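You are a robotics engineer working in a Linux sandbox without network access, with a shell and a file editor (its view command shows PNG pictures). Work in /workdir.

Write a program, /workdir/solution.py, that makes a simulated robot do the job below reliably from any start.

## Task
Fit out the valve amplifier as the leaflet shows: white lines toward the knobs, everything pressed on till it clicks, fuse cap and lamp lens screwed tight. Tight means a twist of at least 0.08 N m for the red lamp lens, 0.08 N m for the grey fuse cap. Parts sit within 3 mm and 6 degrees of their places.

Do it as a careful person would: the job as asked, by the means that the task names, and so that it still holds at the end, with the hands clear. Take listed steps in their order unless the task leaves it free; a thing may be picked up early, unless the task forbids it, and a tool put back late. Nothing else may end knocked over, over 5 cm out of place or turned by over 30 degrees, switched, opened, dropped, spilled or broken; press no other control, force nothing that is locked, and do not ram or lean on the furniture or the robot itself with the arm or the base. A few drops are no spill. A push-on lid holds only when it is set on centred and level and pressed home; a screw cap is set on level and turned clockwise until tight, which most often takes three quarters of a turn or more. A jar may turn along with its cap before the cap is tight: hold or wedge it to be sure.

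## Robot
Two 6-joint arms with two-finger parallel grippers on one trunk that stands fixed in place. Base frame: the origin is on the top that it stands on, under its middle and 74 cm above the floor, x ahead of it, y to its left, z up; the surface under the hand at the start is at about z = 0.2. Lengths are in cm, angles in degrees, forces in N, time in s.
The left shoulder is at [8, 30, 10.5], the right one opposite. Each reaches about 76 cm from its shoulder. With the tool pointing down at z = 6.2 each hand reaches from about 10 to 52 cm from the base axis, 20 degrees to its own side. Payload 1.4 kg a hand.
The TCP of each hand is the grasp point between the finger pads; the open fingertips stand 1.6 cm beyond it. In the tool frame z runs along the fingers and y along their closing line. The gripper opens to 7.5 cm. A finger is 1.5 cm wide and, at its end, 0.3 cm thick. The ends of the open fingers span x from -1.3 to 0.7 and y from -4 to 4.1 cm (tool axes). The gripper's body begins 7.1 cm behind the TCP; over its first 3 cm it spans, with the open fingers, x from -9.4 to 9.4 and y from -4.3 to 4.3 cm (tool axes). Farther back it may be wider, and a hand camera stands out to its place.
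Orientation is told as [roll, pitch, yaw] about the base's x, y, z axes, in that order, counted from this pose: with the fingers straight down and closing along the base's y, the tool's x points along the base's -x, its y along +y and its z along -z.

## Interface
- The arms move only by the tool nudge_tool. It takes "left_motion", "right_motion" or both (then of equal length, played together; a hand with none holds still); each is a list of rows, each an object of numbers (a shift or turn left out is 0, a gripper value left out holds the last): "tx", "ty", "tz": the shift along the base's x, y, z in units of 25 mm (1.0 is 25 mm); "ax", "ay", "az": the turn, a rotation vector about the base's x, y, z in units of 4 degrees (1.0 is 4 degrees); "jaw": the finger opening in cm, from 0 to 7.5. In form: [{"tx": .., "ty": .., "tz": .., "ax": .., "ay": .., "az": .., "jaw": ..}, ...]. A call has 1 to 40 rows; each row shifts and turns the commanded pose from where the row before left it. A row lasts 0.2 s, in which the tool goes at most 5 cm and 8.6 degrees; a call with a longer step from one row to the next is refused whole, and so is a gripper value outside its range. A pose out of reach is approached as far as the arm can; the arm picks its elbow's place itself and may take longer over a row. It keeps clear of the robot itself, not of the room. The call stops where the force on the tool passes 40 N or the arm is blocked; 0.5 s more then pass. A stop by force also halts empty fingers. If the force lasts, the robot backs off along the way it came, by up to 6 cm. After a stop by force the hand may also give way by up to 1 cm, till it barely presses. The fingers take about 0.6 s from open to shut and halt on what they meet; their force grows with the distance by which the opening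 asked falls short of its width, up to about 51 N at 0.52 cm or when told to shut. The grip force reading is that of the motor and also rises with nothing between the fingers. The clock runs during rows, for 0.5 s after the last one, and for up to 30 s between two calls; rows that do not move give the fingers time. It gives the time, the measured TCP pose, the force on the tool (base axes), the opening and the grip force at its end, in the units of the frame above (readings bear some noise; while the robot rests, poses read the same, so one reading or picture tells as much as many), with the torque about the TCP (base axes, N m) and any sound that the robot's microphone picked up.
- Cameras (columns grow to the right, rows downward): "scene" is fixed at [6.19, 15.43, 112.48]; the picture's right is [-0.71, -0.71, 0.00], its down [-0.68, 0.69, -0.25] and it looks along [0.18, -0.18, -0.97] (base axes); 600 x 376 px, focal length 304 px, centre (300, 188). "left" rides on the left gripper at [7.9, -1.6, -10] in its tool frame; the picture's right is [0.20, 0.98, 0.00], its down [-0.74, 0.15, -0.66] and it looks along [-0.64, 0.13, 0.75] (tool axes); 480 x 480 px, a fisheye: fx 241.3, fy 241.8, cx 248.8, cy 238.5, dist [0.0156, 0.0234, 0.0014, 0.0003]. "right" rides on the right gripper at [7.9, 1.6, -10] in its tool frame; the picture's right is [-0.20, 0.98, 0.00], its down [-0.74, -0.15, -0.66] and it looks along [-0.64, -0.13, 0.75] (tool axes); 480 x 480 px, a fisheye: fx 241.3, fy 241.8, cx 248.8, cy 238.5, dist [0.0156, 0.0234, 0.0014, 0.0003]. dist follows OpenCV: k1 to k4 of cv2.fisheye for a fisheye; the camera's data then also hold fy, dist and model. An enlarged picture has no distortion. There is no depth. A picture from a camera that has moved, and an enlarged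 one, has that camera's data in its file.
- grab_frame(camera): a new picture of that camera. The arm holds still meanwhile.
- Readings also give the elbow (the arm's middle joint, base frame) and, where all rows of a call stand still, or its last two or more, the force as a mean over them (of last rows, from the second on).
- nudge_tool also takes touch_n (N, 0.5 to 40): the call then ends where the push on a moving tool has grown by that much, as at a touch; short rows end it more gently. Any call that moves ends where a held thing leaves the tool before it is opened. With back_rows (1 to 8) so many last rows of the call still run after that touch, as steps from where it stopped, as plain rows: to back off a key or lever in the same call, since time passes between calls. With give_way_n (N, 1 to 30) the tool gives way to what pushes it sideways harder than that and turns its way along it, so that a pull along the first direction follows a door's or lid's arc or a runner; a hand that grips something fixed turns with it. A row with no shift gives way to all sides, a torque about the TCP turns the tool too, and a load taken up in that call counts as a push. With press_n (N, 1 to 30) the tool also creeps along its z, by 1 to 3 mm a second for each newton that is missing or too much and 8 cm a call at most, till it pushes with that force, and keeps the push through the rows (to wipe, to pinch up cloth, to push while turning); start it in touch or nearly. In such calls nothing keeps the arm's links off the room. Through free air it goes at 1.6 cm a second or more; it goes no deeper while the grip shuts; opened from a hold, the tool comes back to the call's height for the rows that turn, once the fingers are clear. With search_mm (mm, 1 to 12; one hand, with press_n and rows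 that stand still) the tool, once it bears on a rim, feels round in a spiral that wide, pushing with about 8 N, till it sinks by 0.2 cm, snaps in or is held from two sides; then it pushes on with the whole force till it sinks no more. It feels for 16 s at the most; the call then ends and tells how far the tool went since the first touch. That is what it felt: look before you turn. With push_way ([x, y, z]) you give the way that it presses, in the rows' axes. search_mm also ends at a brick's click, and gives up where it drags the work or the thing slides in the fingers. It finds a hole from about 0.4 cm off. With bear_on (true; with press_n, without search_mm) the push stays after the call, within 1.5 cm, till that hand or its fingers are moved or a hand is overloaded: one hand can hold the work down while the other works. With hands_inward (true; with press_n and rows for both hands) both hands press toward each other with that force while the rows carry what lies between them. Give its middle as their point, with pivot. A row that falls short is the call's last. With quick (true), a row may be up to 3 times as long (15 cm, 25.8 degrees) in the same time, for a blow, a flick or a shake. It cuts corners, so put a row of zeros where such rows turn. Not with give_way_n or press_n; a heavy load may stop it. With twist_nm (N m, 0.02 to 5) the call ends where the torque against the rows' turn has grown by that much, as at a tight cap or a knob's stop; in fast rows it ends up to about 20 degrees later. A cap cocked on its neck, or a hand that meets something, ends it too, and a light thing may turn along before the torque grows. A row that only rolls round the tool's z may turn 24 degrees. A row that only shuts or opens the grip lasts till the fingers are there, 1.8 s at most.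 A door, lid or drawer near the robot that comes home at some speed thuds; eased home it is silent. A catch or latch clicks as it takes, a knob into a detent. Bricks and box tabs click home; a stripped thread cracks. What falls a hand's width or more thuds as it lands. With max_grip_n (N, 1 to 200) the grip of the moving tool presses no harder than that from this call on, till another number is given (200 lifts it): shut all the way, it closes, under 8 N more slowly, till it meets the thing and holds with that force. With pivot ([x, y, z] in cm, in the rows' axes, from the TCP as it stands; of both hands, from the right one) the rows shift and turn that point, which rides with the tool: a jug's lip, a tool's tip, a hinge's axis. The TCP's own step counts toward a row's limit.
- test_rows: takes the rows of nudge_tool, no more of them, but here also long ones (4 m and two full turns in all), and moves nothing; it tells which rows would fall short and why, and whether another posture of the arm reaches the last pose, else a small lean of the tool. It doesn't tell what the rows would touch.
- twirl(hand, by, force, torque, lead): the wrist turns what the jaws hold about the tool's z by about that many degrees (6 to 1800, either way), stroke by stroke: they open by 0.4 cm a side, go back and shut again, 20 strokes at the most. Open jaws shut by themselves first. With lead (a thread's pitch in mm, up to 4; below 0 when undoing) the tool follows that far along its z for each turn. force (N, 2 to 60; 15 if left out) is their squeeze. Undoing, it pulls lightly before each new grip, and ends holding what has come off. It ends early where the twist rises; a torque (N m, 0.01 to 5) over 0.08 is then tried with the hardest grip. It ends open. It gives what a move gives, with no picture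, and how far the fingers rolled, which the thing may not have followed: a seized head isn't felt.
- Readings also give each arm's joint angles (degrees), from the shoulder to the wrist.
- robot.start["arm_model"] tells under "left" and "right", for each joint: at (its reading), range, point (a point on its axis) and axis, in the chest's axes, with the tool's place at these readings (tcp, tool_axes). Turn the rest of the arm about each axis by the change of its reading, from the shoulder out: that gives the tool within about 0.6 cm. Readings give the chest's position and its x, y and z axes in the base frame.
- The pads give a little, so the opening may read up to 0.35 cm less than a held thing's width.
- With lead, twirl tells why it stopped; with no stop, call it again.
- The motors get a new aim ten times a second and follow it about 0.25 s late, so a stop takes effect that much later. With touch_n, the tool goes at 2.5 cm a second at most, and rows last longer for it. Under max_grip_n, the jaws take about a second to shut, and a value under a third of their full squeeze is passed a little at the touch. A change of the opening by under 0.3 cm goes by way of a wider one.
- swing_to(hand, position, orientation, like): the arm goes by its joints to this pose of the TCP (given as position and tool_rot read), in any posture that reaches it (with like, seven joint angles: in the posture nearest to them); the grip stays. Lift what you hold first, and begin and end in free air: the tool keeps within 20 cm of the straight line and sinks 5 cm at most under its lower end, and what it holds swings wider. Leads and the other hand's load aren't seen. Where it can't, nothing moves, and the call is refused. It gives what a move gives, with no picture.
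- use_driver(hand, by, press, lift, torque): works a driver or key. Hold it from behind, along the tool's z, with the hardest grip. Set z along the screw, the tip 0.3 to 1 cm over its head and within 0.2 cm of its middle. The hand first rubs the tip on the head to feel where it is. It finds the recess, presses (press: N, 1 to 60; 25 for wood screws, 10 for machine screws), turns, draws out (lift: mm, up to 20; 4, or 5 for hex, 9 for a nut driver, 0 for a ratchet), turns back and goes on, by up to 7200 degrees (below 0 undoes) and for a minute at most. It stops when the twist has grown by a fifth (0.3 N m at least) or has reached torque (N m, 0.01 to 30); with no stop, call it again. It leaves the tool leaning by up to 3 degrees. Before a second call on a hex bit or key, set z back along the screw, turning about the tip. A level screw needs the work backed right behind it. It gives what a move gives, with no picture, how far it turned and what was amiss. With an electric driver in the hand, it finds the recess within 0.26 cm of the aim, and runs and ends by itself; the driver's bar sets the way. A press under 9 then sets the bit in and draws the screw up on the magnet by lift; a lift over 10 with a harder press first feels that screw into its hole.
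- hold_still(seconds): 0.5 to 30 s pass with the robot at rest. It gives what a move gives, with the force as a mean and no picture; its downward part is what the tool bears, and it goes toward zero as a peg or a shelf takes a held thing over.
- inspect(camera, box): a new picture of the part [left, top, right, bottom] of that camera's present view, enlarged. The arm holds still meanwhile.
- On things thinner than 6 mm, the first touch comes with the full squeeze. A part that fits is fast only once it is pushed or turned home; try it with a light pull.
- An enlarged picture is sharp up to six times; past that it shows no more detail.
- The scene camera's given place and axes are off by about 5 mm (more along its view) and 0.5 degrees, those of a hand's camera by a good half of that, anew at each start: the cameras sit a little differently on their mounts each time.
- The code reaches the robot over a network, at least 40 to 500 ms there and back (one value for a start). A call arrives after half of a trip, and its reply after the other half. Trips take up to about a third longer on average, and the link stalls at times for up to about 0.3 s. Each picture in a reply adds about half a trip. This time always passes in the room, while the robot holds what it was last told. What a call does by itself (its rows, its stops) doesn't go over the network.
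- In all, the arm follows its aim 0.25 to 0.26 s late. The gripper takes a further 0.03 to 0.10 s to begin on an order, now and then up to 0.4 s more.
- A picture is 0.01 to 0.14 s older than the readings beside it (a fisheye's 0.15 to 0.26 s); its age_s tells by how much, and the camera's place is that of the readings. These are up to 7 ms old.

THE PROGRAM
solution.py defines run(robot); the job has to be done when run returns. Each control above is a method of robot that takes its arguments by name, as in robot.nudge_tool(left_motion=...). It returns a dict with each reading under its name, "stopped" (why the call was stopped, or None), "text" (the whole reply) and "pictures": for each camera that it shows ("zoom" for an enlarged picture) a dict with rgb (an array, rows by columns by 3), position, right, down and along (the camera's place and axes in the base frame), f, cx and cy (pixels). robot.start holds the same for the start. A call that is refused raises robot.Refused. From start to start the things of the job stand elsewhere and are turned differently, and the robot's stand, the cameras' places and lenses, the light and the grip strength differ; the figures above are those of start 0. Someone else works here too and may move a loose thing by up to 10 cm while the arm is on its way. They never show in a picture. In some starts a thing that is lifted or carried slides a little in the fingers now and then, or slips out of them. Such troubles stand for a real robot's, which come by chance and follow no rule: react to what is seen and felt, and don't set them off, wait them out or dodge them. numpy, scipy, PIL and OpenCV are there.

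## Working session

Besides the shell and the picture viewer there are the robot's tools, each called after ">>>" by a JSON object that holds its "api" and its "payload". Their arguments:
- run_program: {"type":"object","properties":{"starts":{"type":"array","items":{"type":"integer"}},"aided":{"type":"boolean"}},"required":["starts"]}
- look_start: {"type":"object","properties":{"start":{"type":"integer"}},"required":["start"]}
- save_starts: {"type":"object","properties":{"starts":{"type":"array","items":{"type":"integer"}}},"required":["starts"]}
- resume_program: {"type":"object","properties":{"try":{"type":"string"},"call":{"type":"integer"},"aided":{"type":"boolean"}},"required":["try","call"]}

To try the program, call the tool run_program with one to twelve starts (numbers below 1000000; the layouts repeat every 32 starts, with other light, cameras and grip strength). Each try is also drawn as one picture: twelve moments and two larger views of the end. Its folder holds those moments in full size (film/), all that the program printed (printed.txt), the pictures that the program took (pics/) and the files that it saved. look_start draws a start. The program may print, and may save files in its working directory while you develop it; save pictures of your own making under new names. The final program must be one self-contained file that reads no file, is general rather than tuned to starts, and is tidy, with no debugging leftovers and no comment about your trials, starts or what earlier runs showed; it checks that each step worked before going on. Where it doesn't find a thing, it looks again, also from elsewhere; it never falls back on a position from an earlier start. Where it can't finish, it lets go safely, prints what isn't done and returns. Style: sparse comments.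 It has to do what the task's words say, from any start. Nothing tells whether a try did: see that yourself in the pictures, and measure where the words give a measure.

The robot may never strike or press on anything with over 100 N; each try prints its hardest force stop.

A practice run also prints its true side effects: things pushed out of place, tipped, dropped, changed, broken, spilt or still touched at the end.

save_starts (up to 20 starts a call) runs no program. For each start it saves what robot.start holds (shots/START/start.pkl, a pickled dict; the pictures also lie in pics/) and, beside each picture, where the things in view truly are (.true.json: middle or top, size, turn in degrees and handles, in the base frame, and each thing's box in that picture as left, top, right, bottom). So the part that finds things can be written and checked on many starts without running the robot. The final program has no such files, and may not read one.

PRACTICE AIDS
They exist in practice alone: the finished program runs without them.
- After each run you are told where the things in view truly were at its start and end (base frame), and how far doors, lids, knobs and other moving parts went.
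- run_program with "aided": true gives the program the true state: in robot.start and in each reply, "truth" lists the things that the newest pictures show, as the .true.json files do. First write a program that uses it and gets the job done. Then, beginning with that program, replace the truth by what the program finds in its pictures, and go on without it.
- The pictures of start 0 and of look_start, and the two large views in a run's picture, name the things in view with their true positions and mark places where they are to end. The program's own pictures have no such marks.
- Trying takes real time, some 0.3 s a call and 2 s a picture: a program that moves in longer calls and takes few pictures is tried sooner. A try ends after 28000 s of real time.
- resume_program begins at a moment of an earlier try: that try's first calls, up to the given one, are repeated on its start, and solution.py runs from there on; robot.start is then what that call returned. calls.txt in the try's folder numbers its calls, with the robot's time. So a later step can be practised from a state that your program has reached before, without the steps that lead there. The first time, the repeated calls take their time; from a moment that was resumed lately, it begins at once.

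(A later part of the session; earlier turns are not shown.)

```bash
cd /workdir && cat src/kin.py src/cam.py src/bench.py src/room.py
```

```text
import copy
import math
import numpy as np
import cv2
from scipy.linalg import block_diag
from scipy.optimize import least_squares
from scipy.spatial.transform import Rotation

UP = np.array([0.0, 0.0, 1.0])
TOOL_DOWN = np.diag([-1.0, 1.0, -1.0])
SIDE = {"left": 1.0, "right": -1.0}
UPPER, FORE, WRIST, ELBOW_KINK = 26.39, 25.23, 7.39, 13.78
HAND = np.array([4.40, 0.0, 16.63])
SHOULDER_X, SHOULDER_Y, SHOULDER_Z, SHOULDER_OUT = 6.0, 30.0, 10.5, 2.0


def unit(v):
    v = np.asarray(v, float)
    return v / (np.linalg.norm(v, axis=-1, keepdims=True) + 1e-12)


def rot(v):
    """Rotation matrix of a rotation vector in degrees."""
    return Rotation.from_rotvec(np.radians(v)).as_matrix()


def rotvec(R):
    return np.degrees(Rotation.from_matrix(R).as_rotvec())


def pose(R=None, p=(0, 0, 0)):
    T = np.eye(4)
    if R is not None:
        T[:3, :3] = R
    T[:3, 3] = p
    return T


def inv(T):
    return pose(T[:3, :3].T, -T[:3, :3].T @ T[:3, 3])


def apply(T, P):
    return np.asarray(P, float) @ T[:3, :3].T + T[:3, 3]


def limits(hand):
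    turn = (-173, 148) if hand == "left" else (-148, 173)
    return np.array([turn, (-88, 118), (2, 175), (-88, 88), (-88, 88), (-118, 118)], float)


def from_reading(hand, j):
    s = SIDE[hand]
    return np.array([-s * j[0], j[1], j[3], j[4], s * (j[5] - 90), s * j[6]])


def to_reading(hand, q):
    s = SIDE[hand]
    return [float(v) for v in (-s * q[0], q[1], 0, q[2], q[3], 90 + s * q[4], s * q[5])]


def spin(axis, deg):
    a = np.radians(deg)
    c, s = np.cos(a), np.sin(a)
    R = np.zeros(np.shape(a) + (3, 3))
    i, j = (axis + 1) % 3, (axis + 2) % 3
    R[..., axis, axis] = 1
    R[..., i, i] = R[..., j, j] = c
    R[..., j, i], R[..., i, j] = s, -s
    return R


def chain(hand, q):
    """Tool pose and the shoulder, elbow, wrist and hand joints for joint angles (..., 6)."""
    q = np.asarray(q, float)
    A = spin(2, q[..., 0])
    shoulder = np.array([SHOULDER_X, SIDE[hand] * SHOULDER_Y, SHOULDER_Z]) + SHOULDER_OUT * A[..., 0]
    elbow = shoulder + UPPER * (A @ spin(1, q[..., 1]))[..., 2]
    wrist = elbow + FORE * (A @ spin(1, q[..., 1] + q[..., 2] - ELBOW_KINK))[..., 2]
    B = A @ spin(1, q[..., 1] + q[..., 2] + q[..., 3] - 180)
    knuckle = wrist - WRIST * B[..., 2]
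    R = B @ spin(0, q[..., 4]) @ spin(2, q[..., 5]) @ TOOL_DOWN
    T = np.zeros(q.shape[:-1] + (4, 4))
    T[..., :3, :3], T[..., :3, 3], T[..., 3, 3] = R, knuckle + R @ HAND, 1
    return T, np.stack([shoulder, elbow, wrist, knuckle], -2)


def fk(hand, q):
    return chain(hand, q)[0]


def ik(hand, T):
    """Joint angles for tool poses (..., 4, 4) and the margin to the nearest joint limit."""
    R, p = T[..., :3, :3], T[..., :3, 3]
    k = p - R @ HAND - np.array([SHOULDER_X, SIDE[hand] * SHOULDER_Y, SHOULDER_Z])
    a = np.degrees(np.arctan2(k[..., 1], k[..., 0]))
    M = spin(2, -a) @ R @ TOOL_DOWN
    side = np.degrees(np.arcsin(np.clip(-M[..., 1, 2], -1, 1)))
    pitch = np.arctan2(M[..., 0, 2], M[..., 2, 2])
    roll = np.degrees(np.arctan2(M[..., 1, 0], M[..., 1, 1]))
    r = np.hypot(k[..., 0], k[..., 1]) - SHOULDER_OUT + WRIST * np.sin(pitch)
    z = k[..., 2] + WRIST * np.cos(pitch)
    c = (r * r + z * z - UPPER ** 2 - FORE ** 2) / (2 * UPPER * FORE)
    bend = np.arccos(np.clip(c, -1, 1))
    q1 = np.degrees(np.arctan2(r, z) - np.arctan2(FORE * np.sin(bend), UPPER + FORE * np.cos(bend)))
    q2 = np.degrees(bend) + ELBOW_KINK
    q = np.stack([a, q1, q2, np.degrees(pitch) + 180 - q1 - q2, side, roll], -1)
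    lim = limits(hand)
    margin = np.minimum(q - lim[:, 0], lim[:, 1] - q).min(-1)
    margin = np.minimum(margin, np.where(c < 1, np.degrees(bend) - 15, -15 - 100 * (c - 1)))
    return q, margin


def jacobian(hand, q, point=(0, 0, 0)):
    """Shift (cm) of a tool point and turn (degrees) per degree of each joint."""
    T = fk(hand, q + np.r_[np.eye(6), -np.eye(6)] * 0.05)
    p = T[:, :3, :3] @ np.asarray(point, float) + T[:, :3, 3]
    return np.r_[(p[:6] - p[6:]).T, rotvec(T[:6, :3, :3] @ T[6:, :3, :3].transpose(0, 2, 1)).T] * 10


class View:
    """A picture with its lens and the pose of its camera."""

    def __init__(self, pic, T=None):
        self.rgb = pic["rgb"]
        self.f = np.array([pic["f"], pic.get("fy", pic["f"])], float)
        self.c = np.array([pic["cx"], pic["cy"]], float) - 0.5
        self.dist = np.array(pic["dist"], float) if pic.get("model") == "fisheye" else None
        u, _, vt = np.linalg.svd(np.c_[pic["right"], pic["down"], pic["along"]])
        self.told = pose(u @ vt, pic["position"])
        self.T = self.told if T is None else T
        self.screens, self.doubt = [], 0.3

    @property
    def eye(self):
        return self.T[:3, 3]

    def bend(self, th):
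        return th * (1 + np.polyval(np.r_[self.dist[::-1], 0], th * th))

    def project(self, P, T=None):
        T = (self.T if T is None else T).astype(P.dtype)
        p = (P - T[:3, 3]) @ T[:3, :3]
        if self.dist is None:
            return self.c.astype(P.dtype) + p[..., :2] * (float(self.f[0]) / np.maximum(p[..., 2:], 1e-3))
        r = np.hypot(p[..., :1], p[..., 1:2]) + 1e-9
        return self.c + self.f * p[..., :2] * self.bend(np.arctan2(r, p[..., 2:])) / r

    def ray(self, uv):
        m = (np.asarray(uv, float) - self.c) / self.f
        if self.dist is None:
            d = unit(np.concatenate([m, np.ones_like(m[..., :1])], -1))
        else:
            r = np.linalg.norm(m, axis=-1, keepdims=True) + 1e-9
            grid = np.linspace(0, 1.7, 400)
            th = np.interp(r, self.bend(grid), grid)
            d = np.concatenate([m / r * np.sin(th), np.cos(th)], -1)
        return d @ self.T[:3, :3].T

    def on_plane(self, uv, z):
        d = self.ray(uv)
        return self.eye + d * (z - self.eye[2]) / d[..., 2:]

    def inside(self, uv, edge=1):
        h, w = self.rgb.shape[:2]
        ok = (uv[..., 0] >= edge) & (uv[..., 0] <= w - 1 - edge) & (uv[..., 1] >= edge) & (uv[..., 1] <= h - 1 - edge)
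        if self.dist is not None:
            ok &= np.linalg.norm((uv - self.c) / self.f, axis=-1) < 1.08
        return ok

    def read(self, uv, image=None):
        image = self.rgb if image is None else image
        flat = np.clip(uv, -1e4, 1e4).reshape(-1, 2).astype(np.float32)
        n = len(flat)
        grid = np.resize(flat, (max(1, -(-n // 512)), 512, 2))
        out = cv2.remap(image, grid, None, cv2.INTER_LINEAR, borderMode=cv2.BORDER_REPLICATE)
        return out.reshape((-1,) + image.shape[2:])[:n].reshape(uv.shape[:-1] + image.shape[2:])

    def scale(self, place):
        """Pixels to a centimetre at a place."""
        far = np.linalg.norm(place - self.eye, axis=-1)
        return self.f[0] / (far if self.dist is not None else np.maximum((place - self.eye) @ self.T[:3, 2], 0.6 * far))

    def patch(self, place, half, scale):
        """A small picture about a place, as if the camera had been turned to it."""
        view, size = copy.copy(self), round(half * scale)
        view.T, view.dist = pose(frame(place - self.eye), self.eye), None
        view.f, view.c = np.full(2, scale * np.linalg.norm(place - self.eye)), np.full(2, float(size))
        pixels = np.stack(np.meshgrid(*[np.arange(2.0 * size + 1)] * 2), -1)
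        view.rgb = self.tones(self.project(self.eye + view.ray(pixels)), 0.4 * self.scale(place) / scale) - 12
        return view

    def tones(self, uv, blur):
        """Colours at pixels, blurred by so many pixels and with their black lifted."""
        blur, size = max(blur, 0.7), np.array(self.rgb.shape[1::-1])
        low = np.clip(uv.reshape(-1, 2).min(0) - 3 * blur - 1, 0, size - 2).astype(int)
        high = np.clip(uv.reshape(-1, 2).max(0) + 3 * blur + 3, low + 2, size).astype(int)
        patch = self.rgb[low[1]:high[1], low[0]:high[0]].astype(np.float32)
        return self.read(uv - low, cv2.GaussianBlur(patch, (0, 0), blur)) + 12

    def sees(self, P):
        """Which points lie in the picture with none of the known solids before them."""
        flat = P.reshape(-1, 3)
        ok = self.inside(self.project(flat), 3)
        ok[ok] = in_sight(flat[ok], self.eye, self.screens)
        return ok.reshape(P.shape[:-1])


def nudged(T, x):
    """T shifted by x[:3] (cm) and turned about its own origin by x[3:] (degrees), in world axes."""
    return pose(rot(x[3:6]) @ T[:3, :3], T[:3, 3] + x[:3])


# All places are told in the bench frame: on the table under the middle of the chassis, knobs toward -x.
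MAT, DECK, SOCKET_TOP, RACK_TOP = 0.2, 6.25, 7.75, 2.0
SOCKETS = np.array([(x, y, SOCKET_TOP) for x, y in
                    ((0.8, 12.6), (0.8, 6.6), (0.8, 0.2), (0.8, -6.4), (0.8, -12.6), (7.8, 3.0), (7.8, -3.0))])
FRONT = np.array([(-6.8, y, DECK) for y in (11.8, 5.65, 0.0, -6.2, -12.2)])
FUSE_HOLE = pose(p=(-9.6, 23.0, MAT))  # the rack's narrow hole


def lattice(centre, half, step):
    """A level grid of points; rows run along x, columns along y."""
    gx, gy = (np.arange(-round(h / step), round(h / step) + 1) * step for h in np.broadcast_to(half, 2))
    return np.stack(np.meshgrid(gx, gy, [0.0], indexing="ij"), -1)[:, :, 0] + centre


def peak(score):
    """Offset of a map's highest point from the map's middle, in cells, and its height."""
    at = np.array(np.unravel_index(score.argmax(), score.shape))
    fine = np.zeros(2)
    if (at > 0).all() and (at < np.array(score.shape) - 1).all():
        for k, line in enumerate((score[at[0] - 1:at[0] + 2, at[1]], score[at[0], at[1] - 1:at[1] + 2])):
            fine[k] = 0.5 * (line[0] - line[2]) / (line[0] - 2 * line[1] + line[2] - 1e-9)
    return at + fine - (np.array(score.shape) - 1) / 2, float(score.max())


def draw_socket():
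    x, y, _ = np.moveaxis(lattice(0, 2.2, 0.02), -1, 0)
    r = np.hypot(x, y)
    face = np.where(r < 1.6, 1.0, 0.55)
    for a in np.radians(22.5 + 45 * np.arange(8)):
        face[np.hypot(x - 0.875 * np.cos(a), y - 0.875 * np.sin(a)) < 0.16] = 0.25
    face[(r < 0.43) | ((x < 0) & (x > -0.68) & (abs(y) < 0.16))] = 0.28
    face[(x < -1.12) & (x > -1.48) & (abs(y) < 0.1)] = 0.3
    return face.astype(np.float32)


SOCKET_FACE = draw_socket()


def match_socket(view, place, reach, step, half):
    """Pixel of the empty socket nearest to a place, and how well it matches."""
    blur = max(0.6 * step, 0.9 * np.linalg.norm(place - view.eye) / view.f[0])
    cells = (lattice(0, half, step) / 0.02 + 110).astype(np.float32)
    face = cv2.remap(cv2.GaussianBlur(SOCKET_FACE, (0, 0), blur / 0.02), cells[..., 1], cells[..., 0], cv2.INTER_LINEAR)
    seen = view.read(view.project(lattice(place, round(half / step) * step + reach, step)))[..., 1].astype(np.float32)
    off, score = peak(cv2.matchTemplate(seen, face, cv2.TM_CCOEFF_NORMED))
    uv = view.project(place + np.r_[off * step, 0])
    return uv, score * view.inside(uv, 1.2 * view.f[0] / np.linalg.norm(place - view.eye))


def sight_sockets(view, places, reach, doubt):
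    """Corrects the view's pose by the empty sockets; gives those found and their pixels."""
    first = view.T
    for reach, step, half, least in ((reach, 0.1, 2.0, 0.6), (0.8, 0.1, 1.8, 0.7), (0.25, 0.05, 1.15, 0.8)):
        uv, score = map(np.array, zip(*(match_socket(view, p, reach, step, half) for p in places)))
        ok = score > least
        if ok.sum() < 4:
            view.T = first
            return None
        pixel = step * view.f[0] / np.linalg.norm(places.mean(0) - view.eye) * min(1.0, reach / 2)
        fit = least_squares(lambda x: np.r_[(view.project(places[ok], nudged(first, x)) - uv[ok]).ravel() / pixel,
                                            x / np.repeat(doubt, 3)], np.zeros(6), loss="soft_l1")
        view.T = nudged(first, fit.x)
    ok[ok] = np.abs(fit.fun[:-6]).reshape(-1, 2).max(1) < 10
    return (places[ok], uv[ok]) if ok.sum() >= 4 else None


def guess_chassis(view):
    """Likely chassis poses in the frame of the view's pose, best first, from the pattern of pale sockets."""
    step, middle = 0.3, view.on_plane(view.c, SOCKET_TOP)
    grid = lattice(middle, 66, step)
    uv = view.project(grid)
    grey = np.log(view.read(uv)[..., :2].mean(-1) + 10).astype(np.float32)
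    r = np.linalg.norm(lattice(0, 2.7, step), axis=-1)
    disc, ring = r < 1.5, (r > 2.0) & (r < 2.7)
    spot = np.clip(cv2.filter2D(grey, -1, disc / disc.sum() - ring / ring.sum()), -0.1, 0.2) * view.inside(uv)
    found = []
    for turn in range(-60, 61, 3):
        shifts = np.round(SOCKETS @ spin(2, turn).T / step).astype(int)
        total = sum(np.roll(spot, -s[:2], (0, 1)) for s in shifts)
        off, score = peak(cv2.GaussianBlur(total, (0, 0), 1))
        found.append((score, pose(spin(2, turn), np.r_[middle[:2] + off * step, 0])))
    return [T for _, T in sorted(found, key=lambda f: -f[0])]


def behind(p, d, low, high, radius):
    """Whether the stretches from p to p + d (3, ...) pass through a cylinder about the z axis."""
    dz = np.where(np.abs(d[2]) < 1e-6, 1e-6, d[2])
    a, b = (low - p[2]) / dz, (high - p[2]) / dz
    first, last = np.maximum(np.minimum(a, b), 0), np.minimum(np.maximum(a, b), 1)
    t = np.clip(-(p[0] * d[0] + p[1] * d[1]) / (d[0] ** 2 + d[1] ** 2 + 1e-9), first, last)
    return (first < last) & ((p[0] + t * d[0]) ** 2 + (p[1] + t * d[1]) ** 2 < radius ** 2)


class Solid:
    """A box, or with one radius a cylinder about its z axis."""

    def __init__(self, T, half):
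        self.T, self.half = T.astype(np.float32), np.array(half, np.float32)
        reach = np.abs(T[:3, :3]) @ self.half[[0, -2, -1]]
        self.low, self.high = T[:3, 3] - reach, T[:3, 3] + reach

    def distance(self, P):
        p = np.abs((P - self.T[:3, 3]) @ self.T[:3, :3]).T
        d = (p if len(self.half) == 3 else np.stack([np.hypot(p[0], p[1]), p[2]])) - self.half[:, None]
        return np.sqrt((np.maximum(d, 0) ** 2).sum(0)) + np.minimum(d.max(0), 0)

    def hides(self, P, eye):
        p = ((P - self.T[:3, 3]) @ self.T[:3, :3]).T
        d = ((eye - self.T[:3, 3]) @ self.T[:3, :3])[:, None] - p
        if len(self.half) == 2:
            return behind(p, d, -self.half[1], self.half[1], self.half[0])
        a, b = ((side * self.half[:, None] - p) / (d + 1e-9) for side in (-1, 1))
        return np.maximum(np.minimum(a, b).max(0), 0) < np.minimum(np.maximum(a, b).min(0), 1)


def in_sight(P, eye, solids):
    ok = np.ones(len(P), bool)
    if len(P):
        low, high = np.minimum(P.min(0), eye), np.maximum(P.max(0), eye)
        for solid in solids:
            if (solid.low < high).all() and (solid.high > low).all():
                ok &= ~solid.hides(P, eye)
    return ok


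def box(low, high, T=np.eye(4)):
    low, high = np.array(low, float), np.array(high, float)
    return Solid(T @ pose(p=(low + high) / 2), (high - low) / 2)


def frame(z, x=(1.0, 0.0, 0.0)):
    """Rotation with the given z axis, its x axis as near to x as can be."""
    z = unit(z)
    y = np.cross(z, x)
    y = unit(y if np.linalg.norm(y) > 1e-3 else np.cross(z, (0.3, 1.0, 0.2)))
    return np.c_[np.cross(y, z), y, z]


def rod(a, b, radius):
    a, b = np.array(a, float), np.array(b, float)
    return Solid(pose(frame(b - a), (a + b) / 2), (radius, np.linalg.norm(b - a) / 2))


def clearance(P, radii, solids, most=6.0):
    """Least distance of each set of balls (N, S, 3) from the solids."""
    P = P.astype(np.float32)
    room = np.full(len(P), most)
    low, high = (P - radii[:, None]).min(1), (P + radii[:, None]).max(1)
    for solid in solids:
        gap = np.maximum(solid.low - high, low - solid.high).max(1)
        near = np.flatnonzero((gap < room) & (room > -1))
        if len(near):
            d = solid.distance(P[near].reshape(-1, 3)).reshape(len(near), -1) - radii
            room[near] = np.minimum(room[near], d.min(1))
    return room


FINGER = np.array([(x, r, z, r) for z, r, xs in (
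    (1.4, 0.2, (-0.8, -0.2, 0.4)), (0.7, 0.27, (-1.35, -0.5, 0.35)), (0.0, 0.35, (-2.0, -0.9, 0.25)),
    (-1.0, 0.55, (-2.7, -1.3, 0.1)), (-2.2, 0.8, (-3.5, -1.8, -0.1)), (-3.8, 1.25, (-5.0, -2.8, -0.6)),
    (-5.6, 1.5, (-8.3, -6.0, -3.4, -0.8))) for x in xs])
PALM = np.array([(x, y, -7.6, 1.7) for x in (-8.2, -5.6, -3.1, -0.5) for y in (-3.1, 0.0, 3.1)]
                + [(-4.4, 0, -11, 3.5), (-4.4, 0, -14, 3.5), (-4.4, 0, -17, 4.6), (-8.5, 0, -10, 1.9)])
BOOM = np.array([(8.5, 1.7, -10.9, 2.1), (5.8, 1.3, -10.8, 1.1), (3.4, 1.0, -10.6, 1.1), (1.0, 0.6, -10.4, 1.1)])


def hand_balls(hand, jaw):
    """Balls (x, y, z, radius) that fill the gripper and its camera, in the tool frame."""
    finger = FINGER + (0, jaw / 2, 0, 0)
    return np.r_[finger, finger * (1, -1, 1, 1), PALM, BOOM * (1, -SIDE[hand], 1, 1)]


def link_balls(joints):
    """Balls along the upper arm and forearm, from the joints that chain() gives."""
    shares = np.array([(0.35, 0.65, 0, 0), (0, 1, 0, 0), (0, 0.75, 0.25, 0), (0, 0.5, 0.5, 0), (0, 0.25, 0.75, 0),
                       (0, 0, 1, 0), (0, 0, 0.5, 0.5)])
    return shares @ joints, np.array([4.5, 7.0, 6.5, 5.5, 5.0, 5.0, 6.0])


def chassis_solids():
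    """The chassis, its two transformers and the rack beside it."""
    solids = [box((-11.5, -16, 0), (11.5, 16, DECK)), box((-12.7, 20, 0), (12.7, 32.4, RACK_TOP))]
    for s in (1, -1):
        solids += [box((5.5, 11 * s - 4.2, DECK), (10.5, 11 * s + 4.2, 13.2)), box((4.2, 11 * s - 3.3, DECK), (11.6, 11 * s + 3.3, 12.3))]
    return solids


def stud_solids():
    """The sockets, shafts, lamp and fuse holder."""
    return ([rod(p - 1.5 * UP, p, 1.65) for p in SOCKETS]
            + [rod(p, p + high * UP, r) for p, high, r in zip(FRONT, (1.5, 1.5, 1.5, 1.45, 2.2), (0.3, 0.3, 0.3, 0.75, 0.75))])


def leaflet_solids(front, left, right):
    slope = spin(1, 34.5)
    middle = np.array([front + 1.3, (left + right) / 2, 7.0]) + slope @ (3.0, 0, 16.5)
    return [box((front, right, 0), (front + 21, left, 7.0)), Solid(pose(slope, middle), (3.2, (left - right) / 2 - 1.2, 17.5))]


def bench_solids(base):
    """The leaflet, the neighbouring workplaces and the robot's own stand."""
    solids = leaflet_solids(15.8, 22.8, -22.8) + leaflet_solids(15.5, 88, 44.6) + leaflet_solids(2.5, -53.5, -90)
    solids += [box((-12.5, 38.6, 0), (6.5, 57, 1.6)), box((9, 40.5, 0), (13, 56, 3.0)), box((-12, 57, 0), (11, 76, 5.6)),
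               box((-30, -95, 0), (2, -60, 9))]
    for s in (1, -1):
        solids += [box((2.4, 30 * s - 10.1, 0), (9.6, 30 * s + 10.1, 1.0), base),
                   rod(apply(base, (6, 30 * s, 0)), apply(base, (6, 30 * s, 7)), 4.6),
                   rod(apply(base, (6, 30 * s, 7)), apply(base, (6, 30 * s, 14.5)), 6.2)]
    return solids + [rod(apply(base, (0, 0, 0)), apply(base, (0, 0, 3)), 5.3), box((-25, -3, 0), (3, 3, 60), base)]
```

```bash
cd /workdir && cat src/shape.py src/arm.py src/route.py
```

```text
class Shape:
    """A round thing as a camera sees it; s runs along its axis.

    rings are (s, radius, weight), flanks (weight, s, radius, s, radius, ...), opaque stretches (s, s, radius)."""

    def __init__(self, rings, flanks, opaque):
        self.rings, self.flanks, self.opaque = rings, flanks, opaque
        self.tables = {}

    def table(self, spacing):
        if spacing not in self.tables:
            rows = []
            for s, r, weight in self.rings:
                count = max(6, round(2 * math.pi * r / spacing))
                rows += [(s, r, 2 * math.pi * (k + 0.5) / count, 0, 0, weight) for k in range(count)]
            for weight, *line in self.flanks:
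                s, r = np.array(line, float).reshape(-1, 2).T
                run = np.r_[0, np.cumsum(np.hypot(np.diff(s), np.diff(r)))]
                count = max(1, round(run[-1] / spacing))
                for at in (np.arange(count) + 0.5) / count * run[-1]:
                    slope = (np.diff(r) / np.diff(s))[np.searchsorted(run, at) - 1]
                    rows += [(np.interp(at, run, s), np.interp(at, run, r), 0, slope, side, weight) for side in (1, -1)]
            self.tables[spacing] = np.array(rows, np.float32).T
        return self.tables[spacing]

    def hidden(self, p, d):
        return np.any([behind(p, d, a + 0.03, b - 0.03, r - 0.04) for a, b, r in self.opaque], 0)

    def outline(self, foot, axis, eye, spacing):
        """For N poses: points on the visible edges, the directions across these edges, and weights."""
        s, r, angle, slope, side, weight = self.table(spacing)
        R, out, high = facing(foot, axis, eye)
        graze = (r + slope * (high - s)) / out
        cos = np.where(side == 0, np.cos(angle), np.clip(graze, -1, 1))
        sin = np.where(side == 0, np.sin(angle), side * np.sqrt(1 - cos * cos))
        p = np.stack([r * cos, r * sin, s + 0 * cos])
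        d = np.stack([out - p[0], -p[1], high - p[2]])
        across = np.stack([cos, sin, np.where(side == 0, -(cos * d[0] + sin * d[1]) / (d[2] + 1e-6), -slope)], -1)
        weight = weight * ((side == 0) | (np.abs(graze) < 1)) * ~self.hidden(p, d)
        return foot[:, None] + np.moveaxis(p, 0, -1) @ R, unit(across) @ R, weight


class Cluster:
    """Several shapes that stand at fixed offsets from one foot."""

    def __init__(self, members):
        self.members = members

    def outline(self, foot, axis, eye, spacing):
        outlines = [shape.outline(foot + offset, axis, eye, spacing) for shape, offset in self.members]
        return [np.concatenate(each, 1) for each in zip(*outlines)]


def near(T, shift, turn):
    """What is known of a pose that lies within about so many cm and degrees of T."""
    doubt = np.r_[np.broadcast_to(shift, 3), np.broadcast_to(turn, 3)]
    return lambda X: difference(T, X) / doubt


def facing(foot, axis, eye):
    """Axes (as rows) of round things with x toward the eye, and the eye's distance from and along each axis."""
    high = ((eye - foot) * axis).sum(-1, keepdims=True)
    x = eye - foot - high * axis + 1e-6
    out = np.linalg.norm(x, axis=-1, keepdims=True)
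    return np.stack([x / out, np.cross(axis, x / out), axis], 1), out, high


def edge_profiles(view, P, across, step, span):
    """The change of colour at each of 2 * span + 1 steps across an outline."""
    uv = view.project(P)
    ahead = view.project(P + across * step) - uv
    aside = view.project(P + np.cross(across, unit(view.eye - P)) * step) - uv
    pixels = step * view.scale(P.mean(0))
    grid = (uv[:, None, None] + ahead[:, None, None] * np.arange(-span - 1, span + 2)[:, None, None]
            + aside[:, None, None] * np.array([-1, 0, 1])[:, None] * max(1.5, 2 / pixels))
    tone = view.tones(grid, 0.7 * pixels).mean(2)
    return np.linalg.norm((tone[:, 2:] - tone[:, :-2]) / tone.mean(1, keepdims=True), axis=-1) / min(1.0, pixels)


def align(shape, views, T, known, reaches, spacing=0.2):
    """Moves a shape's pose onto the edges in the views; known(T) is what else is known, as weighted misfits.

    Each view may be off by its doubt. Returns the pose, the share of the outline that lies on edges,
    and how far the shape appears shifted in each view."""
    rng = np.random.default_rng(0)
    span, size, share = 10, 6 + 3 * len(views), 0.0
    doubt = np.repeat([view.doubt for view in views], 3)
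    shifts = np.zeros(size - 6)
    for reach in reaches:
        J, rises, weights = [], [], []
        for k, view in enumerate(views):
            P, across, weight = (a[0] for a in shape.outline(T[None, :3, 3], T[None, :3, 2], view.eye, spacing))
            ok = (weight > 0) & view.sees(P)
            if ok.sum() > 5:
                P, across = P[ok], across[ok]
                step = max(reach / span, 0.4 / view.scale(P.mean(0)))
                rises.append(edge_profiles(view, P + shifts[3 * k:3 * k + 3], across, step, span))
                J.append(np.c_[across, np.radians(np.cross(P - T[:3, 3], across)), np.kron(np.eye(len(views))[k], across)] / step)
                weights.append(weight[ok])
        if not J:
            return T, 0.0, shifts.reshape(-1, 3)
        J, rise, weight = np.concatenate(J), np.concatenate(rises), np.concatenate(weights)
        before, mid, after, rows = rise[:, :-2], rise[:, 1:-1], rise[:, 2:], np.arange(len(J))
        crest = (mid >= before) & (mid > after)
        at = np.arange(1 - span, span) + crest * 0.5 * (before - after) / (before - 2 * mid + after - 1e-9)
        strength = crest * mid / (0.5 * mid + 0.5 * mid.max(1, keepdims=True) + 0.04)
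        miss = known(T)
        K = np.stack([known(nudged(T, d)) - miss for d in np.eye(6) * 0.01], 1) / 0.01
        K, miss = block_diag(K, np.diag(1 / doubt)), np.r_[miss, shifts / doubt]
        damping = (J.T @ J / len(J) + np.eye(size) * 0.1) / span ** 2
        spread = np.linalg.inv(K.T @ K + 8 * damping)
        x = -spread @ K.T @ miss
        if reach > 0.15:
            grid = np.arange(-span, span + 0.1, 0.5)
            gain = (strength[:, :, None] * np.exp(-0.5 * ((at[:, :, None] - grid) / 1.4) ** 2)).max(1)
            gain[:, [0, -1]] = 0
            for _ in range(6):
                tries = x + rng.normal(size=(250, size)) @ np.linalg.cholesky(spread).T
                tries[0] = x
                cell = np.clip(np.rint((tries @ J.T + span) * 2), 0, len(grid) - 1).astype(int)
                score = gain[rows, cell] @ weight - 0.5 * ((tries @ K.T + miss) ** 2).sum(1)
                best = tries[np.argsort(-score)[:20]]
                x, spread = best[:8].mean(0), 0.4 * spread + 0.6 * np.cov(best.T)
        for width in (2.5, 2.0, 1.5, 1.2, 1.2):
            pull = strength * np.exp(-0.5 * ((at - (J @ x)[:, None]) / width) ** 2)
            aim, trust = at[rows, pull.argmax(1)], pull.max(1) * weight
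            x = np.linalg.solve(0.3 * (J.T * trust) @ J + K.T @ K + damping, 0.3 * (J.T * trust) @ aim - K.T @ miss)
        T, shifts, share = nudged(T, x), shifts + x[6:], trust.sum() / weight.sum()
    return T, share, shifts.reshape(-1, 3)


def white_line(kind, views, T):
    """The turn about its axis that brings a pose's x onto the part's white line, or None; and the sides seen bare."""
    low, high, radius = kind.line
    angle, s = np.meshgrid(np.radians(np.arange(360)), np.linspace(low, high, 24), indexing="ij")
    p = np.stack([radius * np.cos(angle), radius * np.sin(angle), s])
    P, half = apply(T, np.moveaxis(p, 0, -1)), round(math.degrees(0.18 / radius))
    best, turn, bare = 0.0, None, np.zeros(360, bool)
    for view in views:
        d = apply(inv(T), view.eye)[:, None, None] - p
        square = (d[0] * p[0] + d[1] * p[1]) / np.hypot(d[0], d[1]) / radius
        seen = (square > 0.25) & ~kind.shape.hidden(p, d) & view.sees(P)
        tone = np.log(view.tones(view.project(P), 0.7).min(-1))
        rise = (np.roll(tone, -4, 0) - np.roll(tone, 4, 0)) * (np.roll(seen, -4, 0) & np.roll(seen, 4, 0))
        rise = rise.sum(1) / np.maximum((rise != 0).sum(1), 5)
        score = np.sqrt(np.maximum(np.roll(rise, half), 0) * np.maximum(-np.roll(rise, -half), 0))
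        top, plain = score.argmax(), (seen & (square > 0.35)).sum(1) >= 8
        bare |= np.roll(plain, half + 4) & np.roll(plain, -half - 4) & (view.scale(T[:3, 3]) > 22)
        if score[top] > 0.4 and score[top] * square[top, 0] > best:
            around = np.arange(-5, 6)
            pull = np.maximum(score[(top + around) % 360] - 0.6 * score[top], 0)
            best, turn = score[top] * square[top, 0], (top + pull @ around / pull.sum() + 180) % 360 - 180
    return turn, bare


class Snag(Exception):
    """A step did not go as it should."""


class Gone(Snag):
    """A part is not where it was."""

    def __init__(self, part):
        super().__init__("the %s is not where it was" % part.kind.name)
        self.part = part


LAG = np.array([0.42, 1.1, 1.3, 1.25, 1.05, 0.85])  # degrees by which friction keeps a joint behind its aim
PLAY = np.array([0.135, 0.04, 0.03, 0.04, 0.1, 0.09])
CHOICES = np.array([[k >> j & 1 for j in range(6)] for k in range(1, 64)])
STIFFNESS = np.radians([80, 80, 80, 10, 10, 10])  # N m a degree
# An arm's errors: six joint offsets, then shift and turn of its camera, then of its foot.
ERROR_MEAN = np.r_[0, 0.8, -0.65, 0, 0, 0, 0, 0, -0.15, 0, 0, 0, 0, 0, -0.5, 0, -0.8, 0]
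ERROR_SPREAD = np.r_[0.9, 0.45, 0.5, 3, 3, 3, [0.3] * 3, [0.2] * 3, 1.3, 0.5, 0.4, 0.4, 0.5, 0.01]


def read_pose(reply, hand):
    R = Rotation.from_euler("xyz", reply[hand + "_tool_rot"], degrees=True).as_matrix()
    return pose(R @ TOOL_DOWN, reply[hand + "_position"])


def difference(A, B):
    """Shift and turn that lead from pose A to pose B."""
    return np.concatenate([B[..., :3, 3] - A[..., :3, 3], rotvec(B[..., :3, :3] @ np.swapaxes(A[..., :3, :3], -1, -2))], -1)


class Arm:
    """One arm: what its readings say, where it truly is, and how to move it."""

    def __init__(self, robot, hand):
        self.robot, self.hand = robot, hand
        self.lens = View(robot.start["pictures"][hand])
        self.told_mount = inv(read_pose(robot.start, hand)) @ self.lens.told
        self.stand, self.parked = np.eye(4), RAISED
        self.sights = []
        self.jaw, self.clicks = 7.5, 0
        self.load = np.zeros((0, 4))
        self.links, self.stick = np.zeros(6), np.array([LAG, LAG])
        self.note(robot.start)
        self.aim, self.adrift = self.q.copy(), True
        self.set_error(ERROR_MEAN)

    def note(self, reply):
        hand = self.hand
        self.reply, self.gap = reply, reply[hand + "_finger_gap"]
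        self.clicks += any(line.startswith("heard") and "snap" in line for line in reply.get("text", "").splitlines())
        q = from_reading(hand, reply[hand + "_joint angles"])
        weight = np.repeat([2.0, 1.0], 3)
        miss = difference(fk(hand, q), read_pose(reply, hand)) * weight
        self.q = q + np.linalg.lstsq(np.r_[jacobian(hand, q) * weight[:, None], np.eye(6)], np.r_[miss, np.zeros(6)], rcond=None)[0]
        self.links = np.clip(self.links, self.q - PLAY, self.q + PLAY)  # the angles beyond the gears' play
        return reply

    def set_error(self, x):
        self.error, self.offset = x, x[:6]
        self.mount = nudged(self.told_mount, x[6:12])
        foot = pose(p=(SHOULDER_X, SIDE[self.hand] * SHOULDER_Y, SHOULDER_Z))
        self.base = self.stand @ nudged(foot, x[12:]) @ inv(foot)

    def pose_at(self, q):
        return self.base @ fk(self.hand, q + self.offset)

    @property
    def tool(self):
        return self.pose_at(self.links)

    def joints_for(self, T):
        q, margin = ik(self.hand, inv(self.base) @ T)
        q, span = q - self.offset, limits(self.hand)
        return q, np.minimum(margin + 2, np.minimum(q - span[:, 0], span[:, 1] - q).min(-1))

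    def learn(self, view, places):
        """Refits the arm's errors with one more view whose true pose is known from the given landmarks."""
        seen = view.project(places).ravel()
        J = np.stack([view.project(places, nudged(view.T, d)).ravel() - seen for d in np.eye(6) * 0.01], 1) / 0.01
        spread = np.linalg.inv(J.T @ J / 0.08 ** 2 + np.eye(6) * 0.01) + np.diag(np.repeat([0.03, 0.07], 3) ** 2)
        self.sights.append((self.links, view.T, np.linalg.inv(np.linalg.cholesky(spread))))
        q, T, white = map(np.array, zip(*self.sights))

        def misfit(x):
            self.set_error(x)
            return np.r_[(white @ difference(T, self.pose_at(q) @ self.mount)[..., None]).ravel(), (x - ERROR_MEAN) / ERROR_SPREAD]
        self.set_error(least_squares(misfit, self.error, loss="soft_l1", f_scale=2.0, x_scale=ERROR_SPREAD).x)

    def balls(self, q, jaw=None, load=None):
        T, joints = chain(self.hand, q + self.offset)
        T = self.base @ T
        own = np.r_[hand_balls(self.hand, self.jaw if jaw is None else jaw), self.load if load is None else load]
        centres, radii = link_balls(apply(self.base, joints))
        return np.concatenate([own[:, :3] @ T[:, :3, :3].transpose(0, 2, 1) + T[:, None, :3, 3], centres], 1), np.r_[own[:, 3], radii]

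    def solids(self, girth=7.0, q=None, load=True):
        T, joints = chain(self.hand, (self.q if q is None else q) + self.offset)
        T, joints, y = self.base @ T, apply(self.base, joints), -1.7 * SIDE[self.hand]
        hand = [box((-10, -4.6, -22), (1.2, 4.6, -6), T), box((0, y - 2.2, -13), (10.6, y + 2.2, -8.8), T)]
        load = [Solid(T @ pose(p=ball[:3]), [ball[3]] * 2) for ball in self.load if load]
        return [rod(a, b, girth) for a, b in zip(joints, joints[1:])] + hand + self.fingers(T) + load

    def faces(self, T, P):
        """Which points lie well within the camera's field, clear of the fingers, for each tool pose."""
        way = unit((P - (T @ self.mount)[:, None, :3, 3]) @ T[:, :3, :3])
        return (way @ self.mount[:3, 2] > 0.68) & (way[..., 0] > -0.42)

    def look(self, place=None, half=None):
        """A picture of the hand camera: all of it, or enlarged about a place."""
        T = self.tool @ self.mount
        if place is None:
            return View(self.robot.grab_frame(camera=self.hand)["pictures"][self.hand], T)
        uv = self.lens.project(place, T)
        size = float(np.clip(self.lens.f[0] * math.atan2(half, np.linalg.norm(place - T[:3, 3])), 40, 120))
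        uv = np.clip(uv, size, 480 - size)
        frame_box = [float(v) for v in np.r_[uv - size, uv + size]]
        return View(self.robot.inspect(camera=self.hand, box=frame_box)["pictures"]["zoom"], T)

    def follow(self, aims, jaw=None, **options):
        """Plays joint aims as rows; tells whether all of them ran."""
        span = limits(self.hand)
        aims = self.spaced([self.aim] + list(np.clip(aims, span[:, 0] + 0.2, span[:, 1] - 0.2)), 4.8, 8.4)
        for at in range(0, len(aims), 40):
            part = np.r_[[self.aim], aims[at:at + 40]]
            T = fk(self.hand, part)
            steps = difference(T[:-1], T[1:]) / np.repeat([2.5, 4.0], 3)
            rows = [dict(zip(("tx", "ty", "tz", "ax", "ay", "az"), map(float, step))) for step in steps]
            if jaw is not None:
                rows[0]["jaw"] = self.jaw = float(np.clip(jaw, 0, 7.5))
            reply = self.note(self.robot.nudge_tool(**{self.hand + "_motion": rows}, **options))
            self.aim = part[-1]
            self.links = np.where(np.ptp(part, axis=0) > 4, self.q - np.clip(self.aim - self.q, -PLAY, PLAY), self.links)
            if reply["stopped"] or "out of reach" in reply["text"]:
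                self.aim, self.adrift = self.q.copy(), True
                return False
        return True

    def wait(self, rows=1, jaw=None, **options):
        return self.follow([self.aim] * rows, jaw, **options)

    def anchor(self):
        """Gives the motors a known aim again after a call that ended on its own."""
        T = fk(self.hand, self.q)
        angles = Rotation.from_matrix(T[:3, :3] @ TOOL_DOWN).as_euler("xyz", degrees=True)
        aim = self.q.copy()
        try:
            self.note(self.robot.swing_to(hand=self.hand, position=[float(v) for v in T[:3, 3]],
                                          orientation=[float(v) for v in angles], like=to_reading(self.hand, aim)))
            self.aim, self.adrift = aim, bool(self.reply["stopped"])
        except self.robot.Refused:
            pass

    def spaced(self, path, pace, turn):
        """Joint aims along a path, so spaced that no row exceeds the pace (cm) or the turn (degrees)."""
        aims = []
        for a, b in zip(path, path[1:]):
            fine = np.linspace(a, b, 41)
            T = fk(self.hand, fine)
            d = difference(T[:-1], T[1:])
            rows = np.maximum(np.linalg.norm(d[:, :3], axis=1) / pace, np.linalg.norm(d[:, 3:], axis=1) / turn)
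            rows = np.r_[0, np.cumsum(np.maximum(rows, np.abs(b - a).max() / 40 / (1.5 * turn)) + 1e-9)]
            marks = np.interp(np.linspace(0, rows[-1], math.ceil(rows[-1]) + 1)[1:], rows, np.linspace(0, 1, 41))
            aims += [a + m * (b - a) for m in marks]
        return aims

    def travel(self, path, jaw=None):
        if self.adrift:
            self.anchor()
        way = path[-1] - path[-2]
        end = path[-1] + LAG * np.clip(way, -0.8, 0.8)
        if not self.follow(self.spaced([self.aim] + list(path[1:-1]) + [end], 4.2, 8.2), jaw):
            raise Snag("the %s arm was stopped on its way" % self.hand)

    def line(self, A, B, pace, turn=3.0):
        """Joint angles along the straight way between two tool poses."""
        d = difference(A, B)
        count = max(1, math.ceil(np.linalg.norm(d[:3]) / pace), math.ceil(np.linalg.norm(d[3:]) / turn))
        q, margin = self.joints_for(np.array([nudged(A, d * k / count) for k in range(count + 1)]))
        if margin[1:].min() < -0.5:
            raise Snag("out of the %s arm's reach" % self.hand)
        return q

    def lead(self, q):
        """Aims that make the joints pass through the angles q[1:] in spite of their friction."""
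        ahead = np.clip(self.aim - self.q, -LAG * 1.3, LAG * 1.3)
        aims, rest = [], q[0].copy()
        for b in q[1:]:
            moving = np.abs(b - rest) > 0.08
            ahead = np.where(moving, np.sign(b - rest) * (LAG * 0.85 + PLAY), ahead)
            rest = np.where(moving, b, rest)
            aims.append(b + ahead)
        return aims

    def glide(self, T, pace=1.0, **options):
        return self.follow(self.lead(self.line(self.tool, T, pace)), **options)

    def pulse(self, want):
        """Overcomes the friction of some joints for a moment, so that they slip by about the wanted degrees."""
        way, before = np.sign(want), self.q
        side = (want > 0).astype(int), np.arange(6)
        kick = self.stick[side] + np.minimum(1.3 * np.abs(want), np.abs(want) + 0.2)
        easy = (self.stick[1] - self.stick[0]) / 2
        rest = before + np.where(way == 0, np.clip(self.aim - before, easy - 0.5 * LAG, easy + 0.5 * LAG), easy + want + 0.2 * way * LAG)
        if not self.follow([np.where(way == 0, rest, before + way * kick), rest]):
            raise Snag("the %s arm was stopped" % self.hand)
        went = way * (self.q - before)
        change = np.where(went < 0.03, 0.16 * LAG + 0.6 * np.abs(want), 0.7 * (np.abs(want) - went))
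        self.stick[side] = np.clip(self.stick[side] + np.abs(way) * np.clip(change, -0.4 * LAG, 0.5 * LAG), -0.3 * LAG, 3 * LAG)

    def home_in(self, T, point, slack, tries=14):
        """Works the tool toward a pose till its point is within the slack: (aside, up, tilt, turn)."""
        slack = np.array(slack, float)[[0, 0, 1, 2, 2, 3]]
        for left in range(tries, -1, -1):
            miss = difference(self.tool @ pose(p=point), T @ pose(p=point)) / slack
            worst = max(np.hypot(*miss[:2]), abs(miss[2]), np.hypot(*miss[3:5]), abs(miss[5]))
            if worst < 1 + 0.08 * (tries - left) or not left:
                return worst
            J = jacobian(self.hand, self.links + self.offset, point)
            J = np.kron(np.eye(2), self.base[:3, :3]) @ J / slack[:, None]
            steps = np.linalg.pinv(J * CHOICES[:, None]) @ miss * CHOICES
            scatter = ((0.07 + 0.3 * np.abs(steps)) ** 2 * CHOICES) @ (J ** 2).sum(0) + 0.02 * CHOICES.sum(1)
            want = steps[np.argmin(((steps @ J.T - miss) ** 2).sum(1) + 0.35 * scatter)]
            self.pulse(np.where(want == 0, 0, want + self.links + np.sign(want) * PLAY - self.q))

    def yielding(self, point, force):
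        """How far the aims must lie from the joints for a point of the tool to push with a force."""
        J = jacobian(self.hand, self.links + self.offset, point)[:3]
        return np.degrees(J.T @ self.base[:3, :3].T @ force / 100) / STIFFNESS

    def push(self, T, point, force):
        aim = self.joints_for(T)[0] + (self.stick[1] - self.stick[0]) / 2 + self.yielding(point, force)
        return self.follow(np.linspace(self.aim, aim, 4)[1:])

    def relax(self):
        self.follow(np.linspace(self.aim, self.q + (self.stick[1] - self.stick[0]) / 2, 4)[1:])

    def dip(self, point, depth):
        """Lowers a point of the tool by the shoulder alone, so that the other joints stay where friction holds them."""
        sink = -depth / jacobian(self.hand, self.q + self.offset, point)[2, 1]
        aims = np.tile(self.aim, (int(abs(depth) / 0.12) + 2, 1))
        aims[:, 1] = self.q[1] + self.stick[1, 1] + np.linspace(0, sink, len(aims))
        self.follow(aims)

    def sweep(self, q, force, **options):
        """Passes through postures while the pads bear down with a force."""
        bias = [np.degrees(jacobian(self.hand, each, PAD)[2] * -force / 100) / STIFFNESS for each in q[1:]]
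        return self.follow(np.add(self.lead(q), bias), **options)

    def fingers(self, T=None):
        """Boxes about the fingers, as far as they hide things from a camera."""
        T, y = self.tool if T is None else T, self.gap / 2 - 0.05
        return [Solid(T @ pose(p=(x, side * (y + thick), z)), (wide, thick, long)) for side in (1, -1) for x, z, wide, thick, long in
                ((-0.4, 1.1, 1.15, 0.3, 0.6), (-1.3, -0.5, 2.05, 0.65, 1.0), (-3.2, -4.3, 4.0, 1.5, 2.8))]


RAISED = np.array([0.0, -15.0, 80.0, 65.0, 0.0, 0.0])
EFFORT = np.array([0.7, 0.7, 0.6, 0.45, 0.4, 0.35])  # about the cm that a degree of each joint moves the hand


class NoWay(Snag):
    """No clear path was found."""


def route(start, goal, room_at, rng):
    """A joint path that keeps clear of everything; room_at gives the clearance of postures."""
    ends = np.array([start, goal])
    tight = np.minimum(room_at(ends) - 0.25, 3.0)

    def length(a, b):
        return np.linalg.norm((b - a) * EFFORT, axis=-1)

    def free(a, b):
        q = np.linspace(a, b, int(length(a, b) / 1.3) + 2)
        need = np.minimum((tight + 0.12 * length(q[:, None], ends)).min(1), 3.0)
        return all((room_at(q[k::4]) >= need[k::4]).all() for k in (2, 0)) and (room_at(q[1::2]) >= need[1::2]).all()

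    def shortened(path):
        for k in range(len(path) - 1, 1, -1):
            if free(path[0], path[k]):
                return [path[0]] + shortened(path[k:])
        return path if len(path) < 3 else [path[0]] + shortened(path[1:])

    def lifted(q, share):
        return q + (RAISED - q) * share * np.array([0, 1, 1, 1, 0.7, 0])

    if free(start, goal):
        return [start, goal]
    for share in (0.25, 0.5, 0.75, 1.0):
        path = [start, lifted(start, share), lifted(goal, share), goal]
        if all(free(path[k], path[k + 1]) for k in (1, 0, 2)):
            return shortened(path)
    trees = [[(start, None)], [(goal, None)]]
    for _ in range(500):
        via = lifted(start + (goal - start) * rng.uniform(-0.1, 1.1, 6), rng.uniform(0, 1)) + rng.normal(0, 10, 6)
        via = np.clip(via, (-140, -40, 35, -80, -80, -112), (140, 100, 165, 84, 80, 112))
        reached = []
        for tree in trees:
            node = min(tree, key=lambda n: length(n[0], via))
            if free(node[0], via):
                tree.append((via, node))
                reached.append(tree[-1])
            else:
                step = node[0] + (via - node[0]) * min(0.5, 6 / length(node[0], via))
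                if free(node[0], step):
                    tree.append((step, node))
        if len(reached) == 2:
            halves = [[], []]
            for half, node in zip(halves, reached):
                while node:
                    half.append(node[0])
                    node = node[1]
            return shortened(halves[0][::-1] + halves[1][1:])
    raise NoWay("no clear way for the arm")
```

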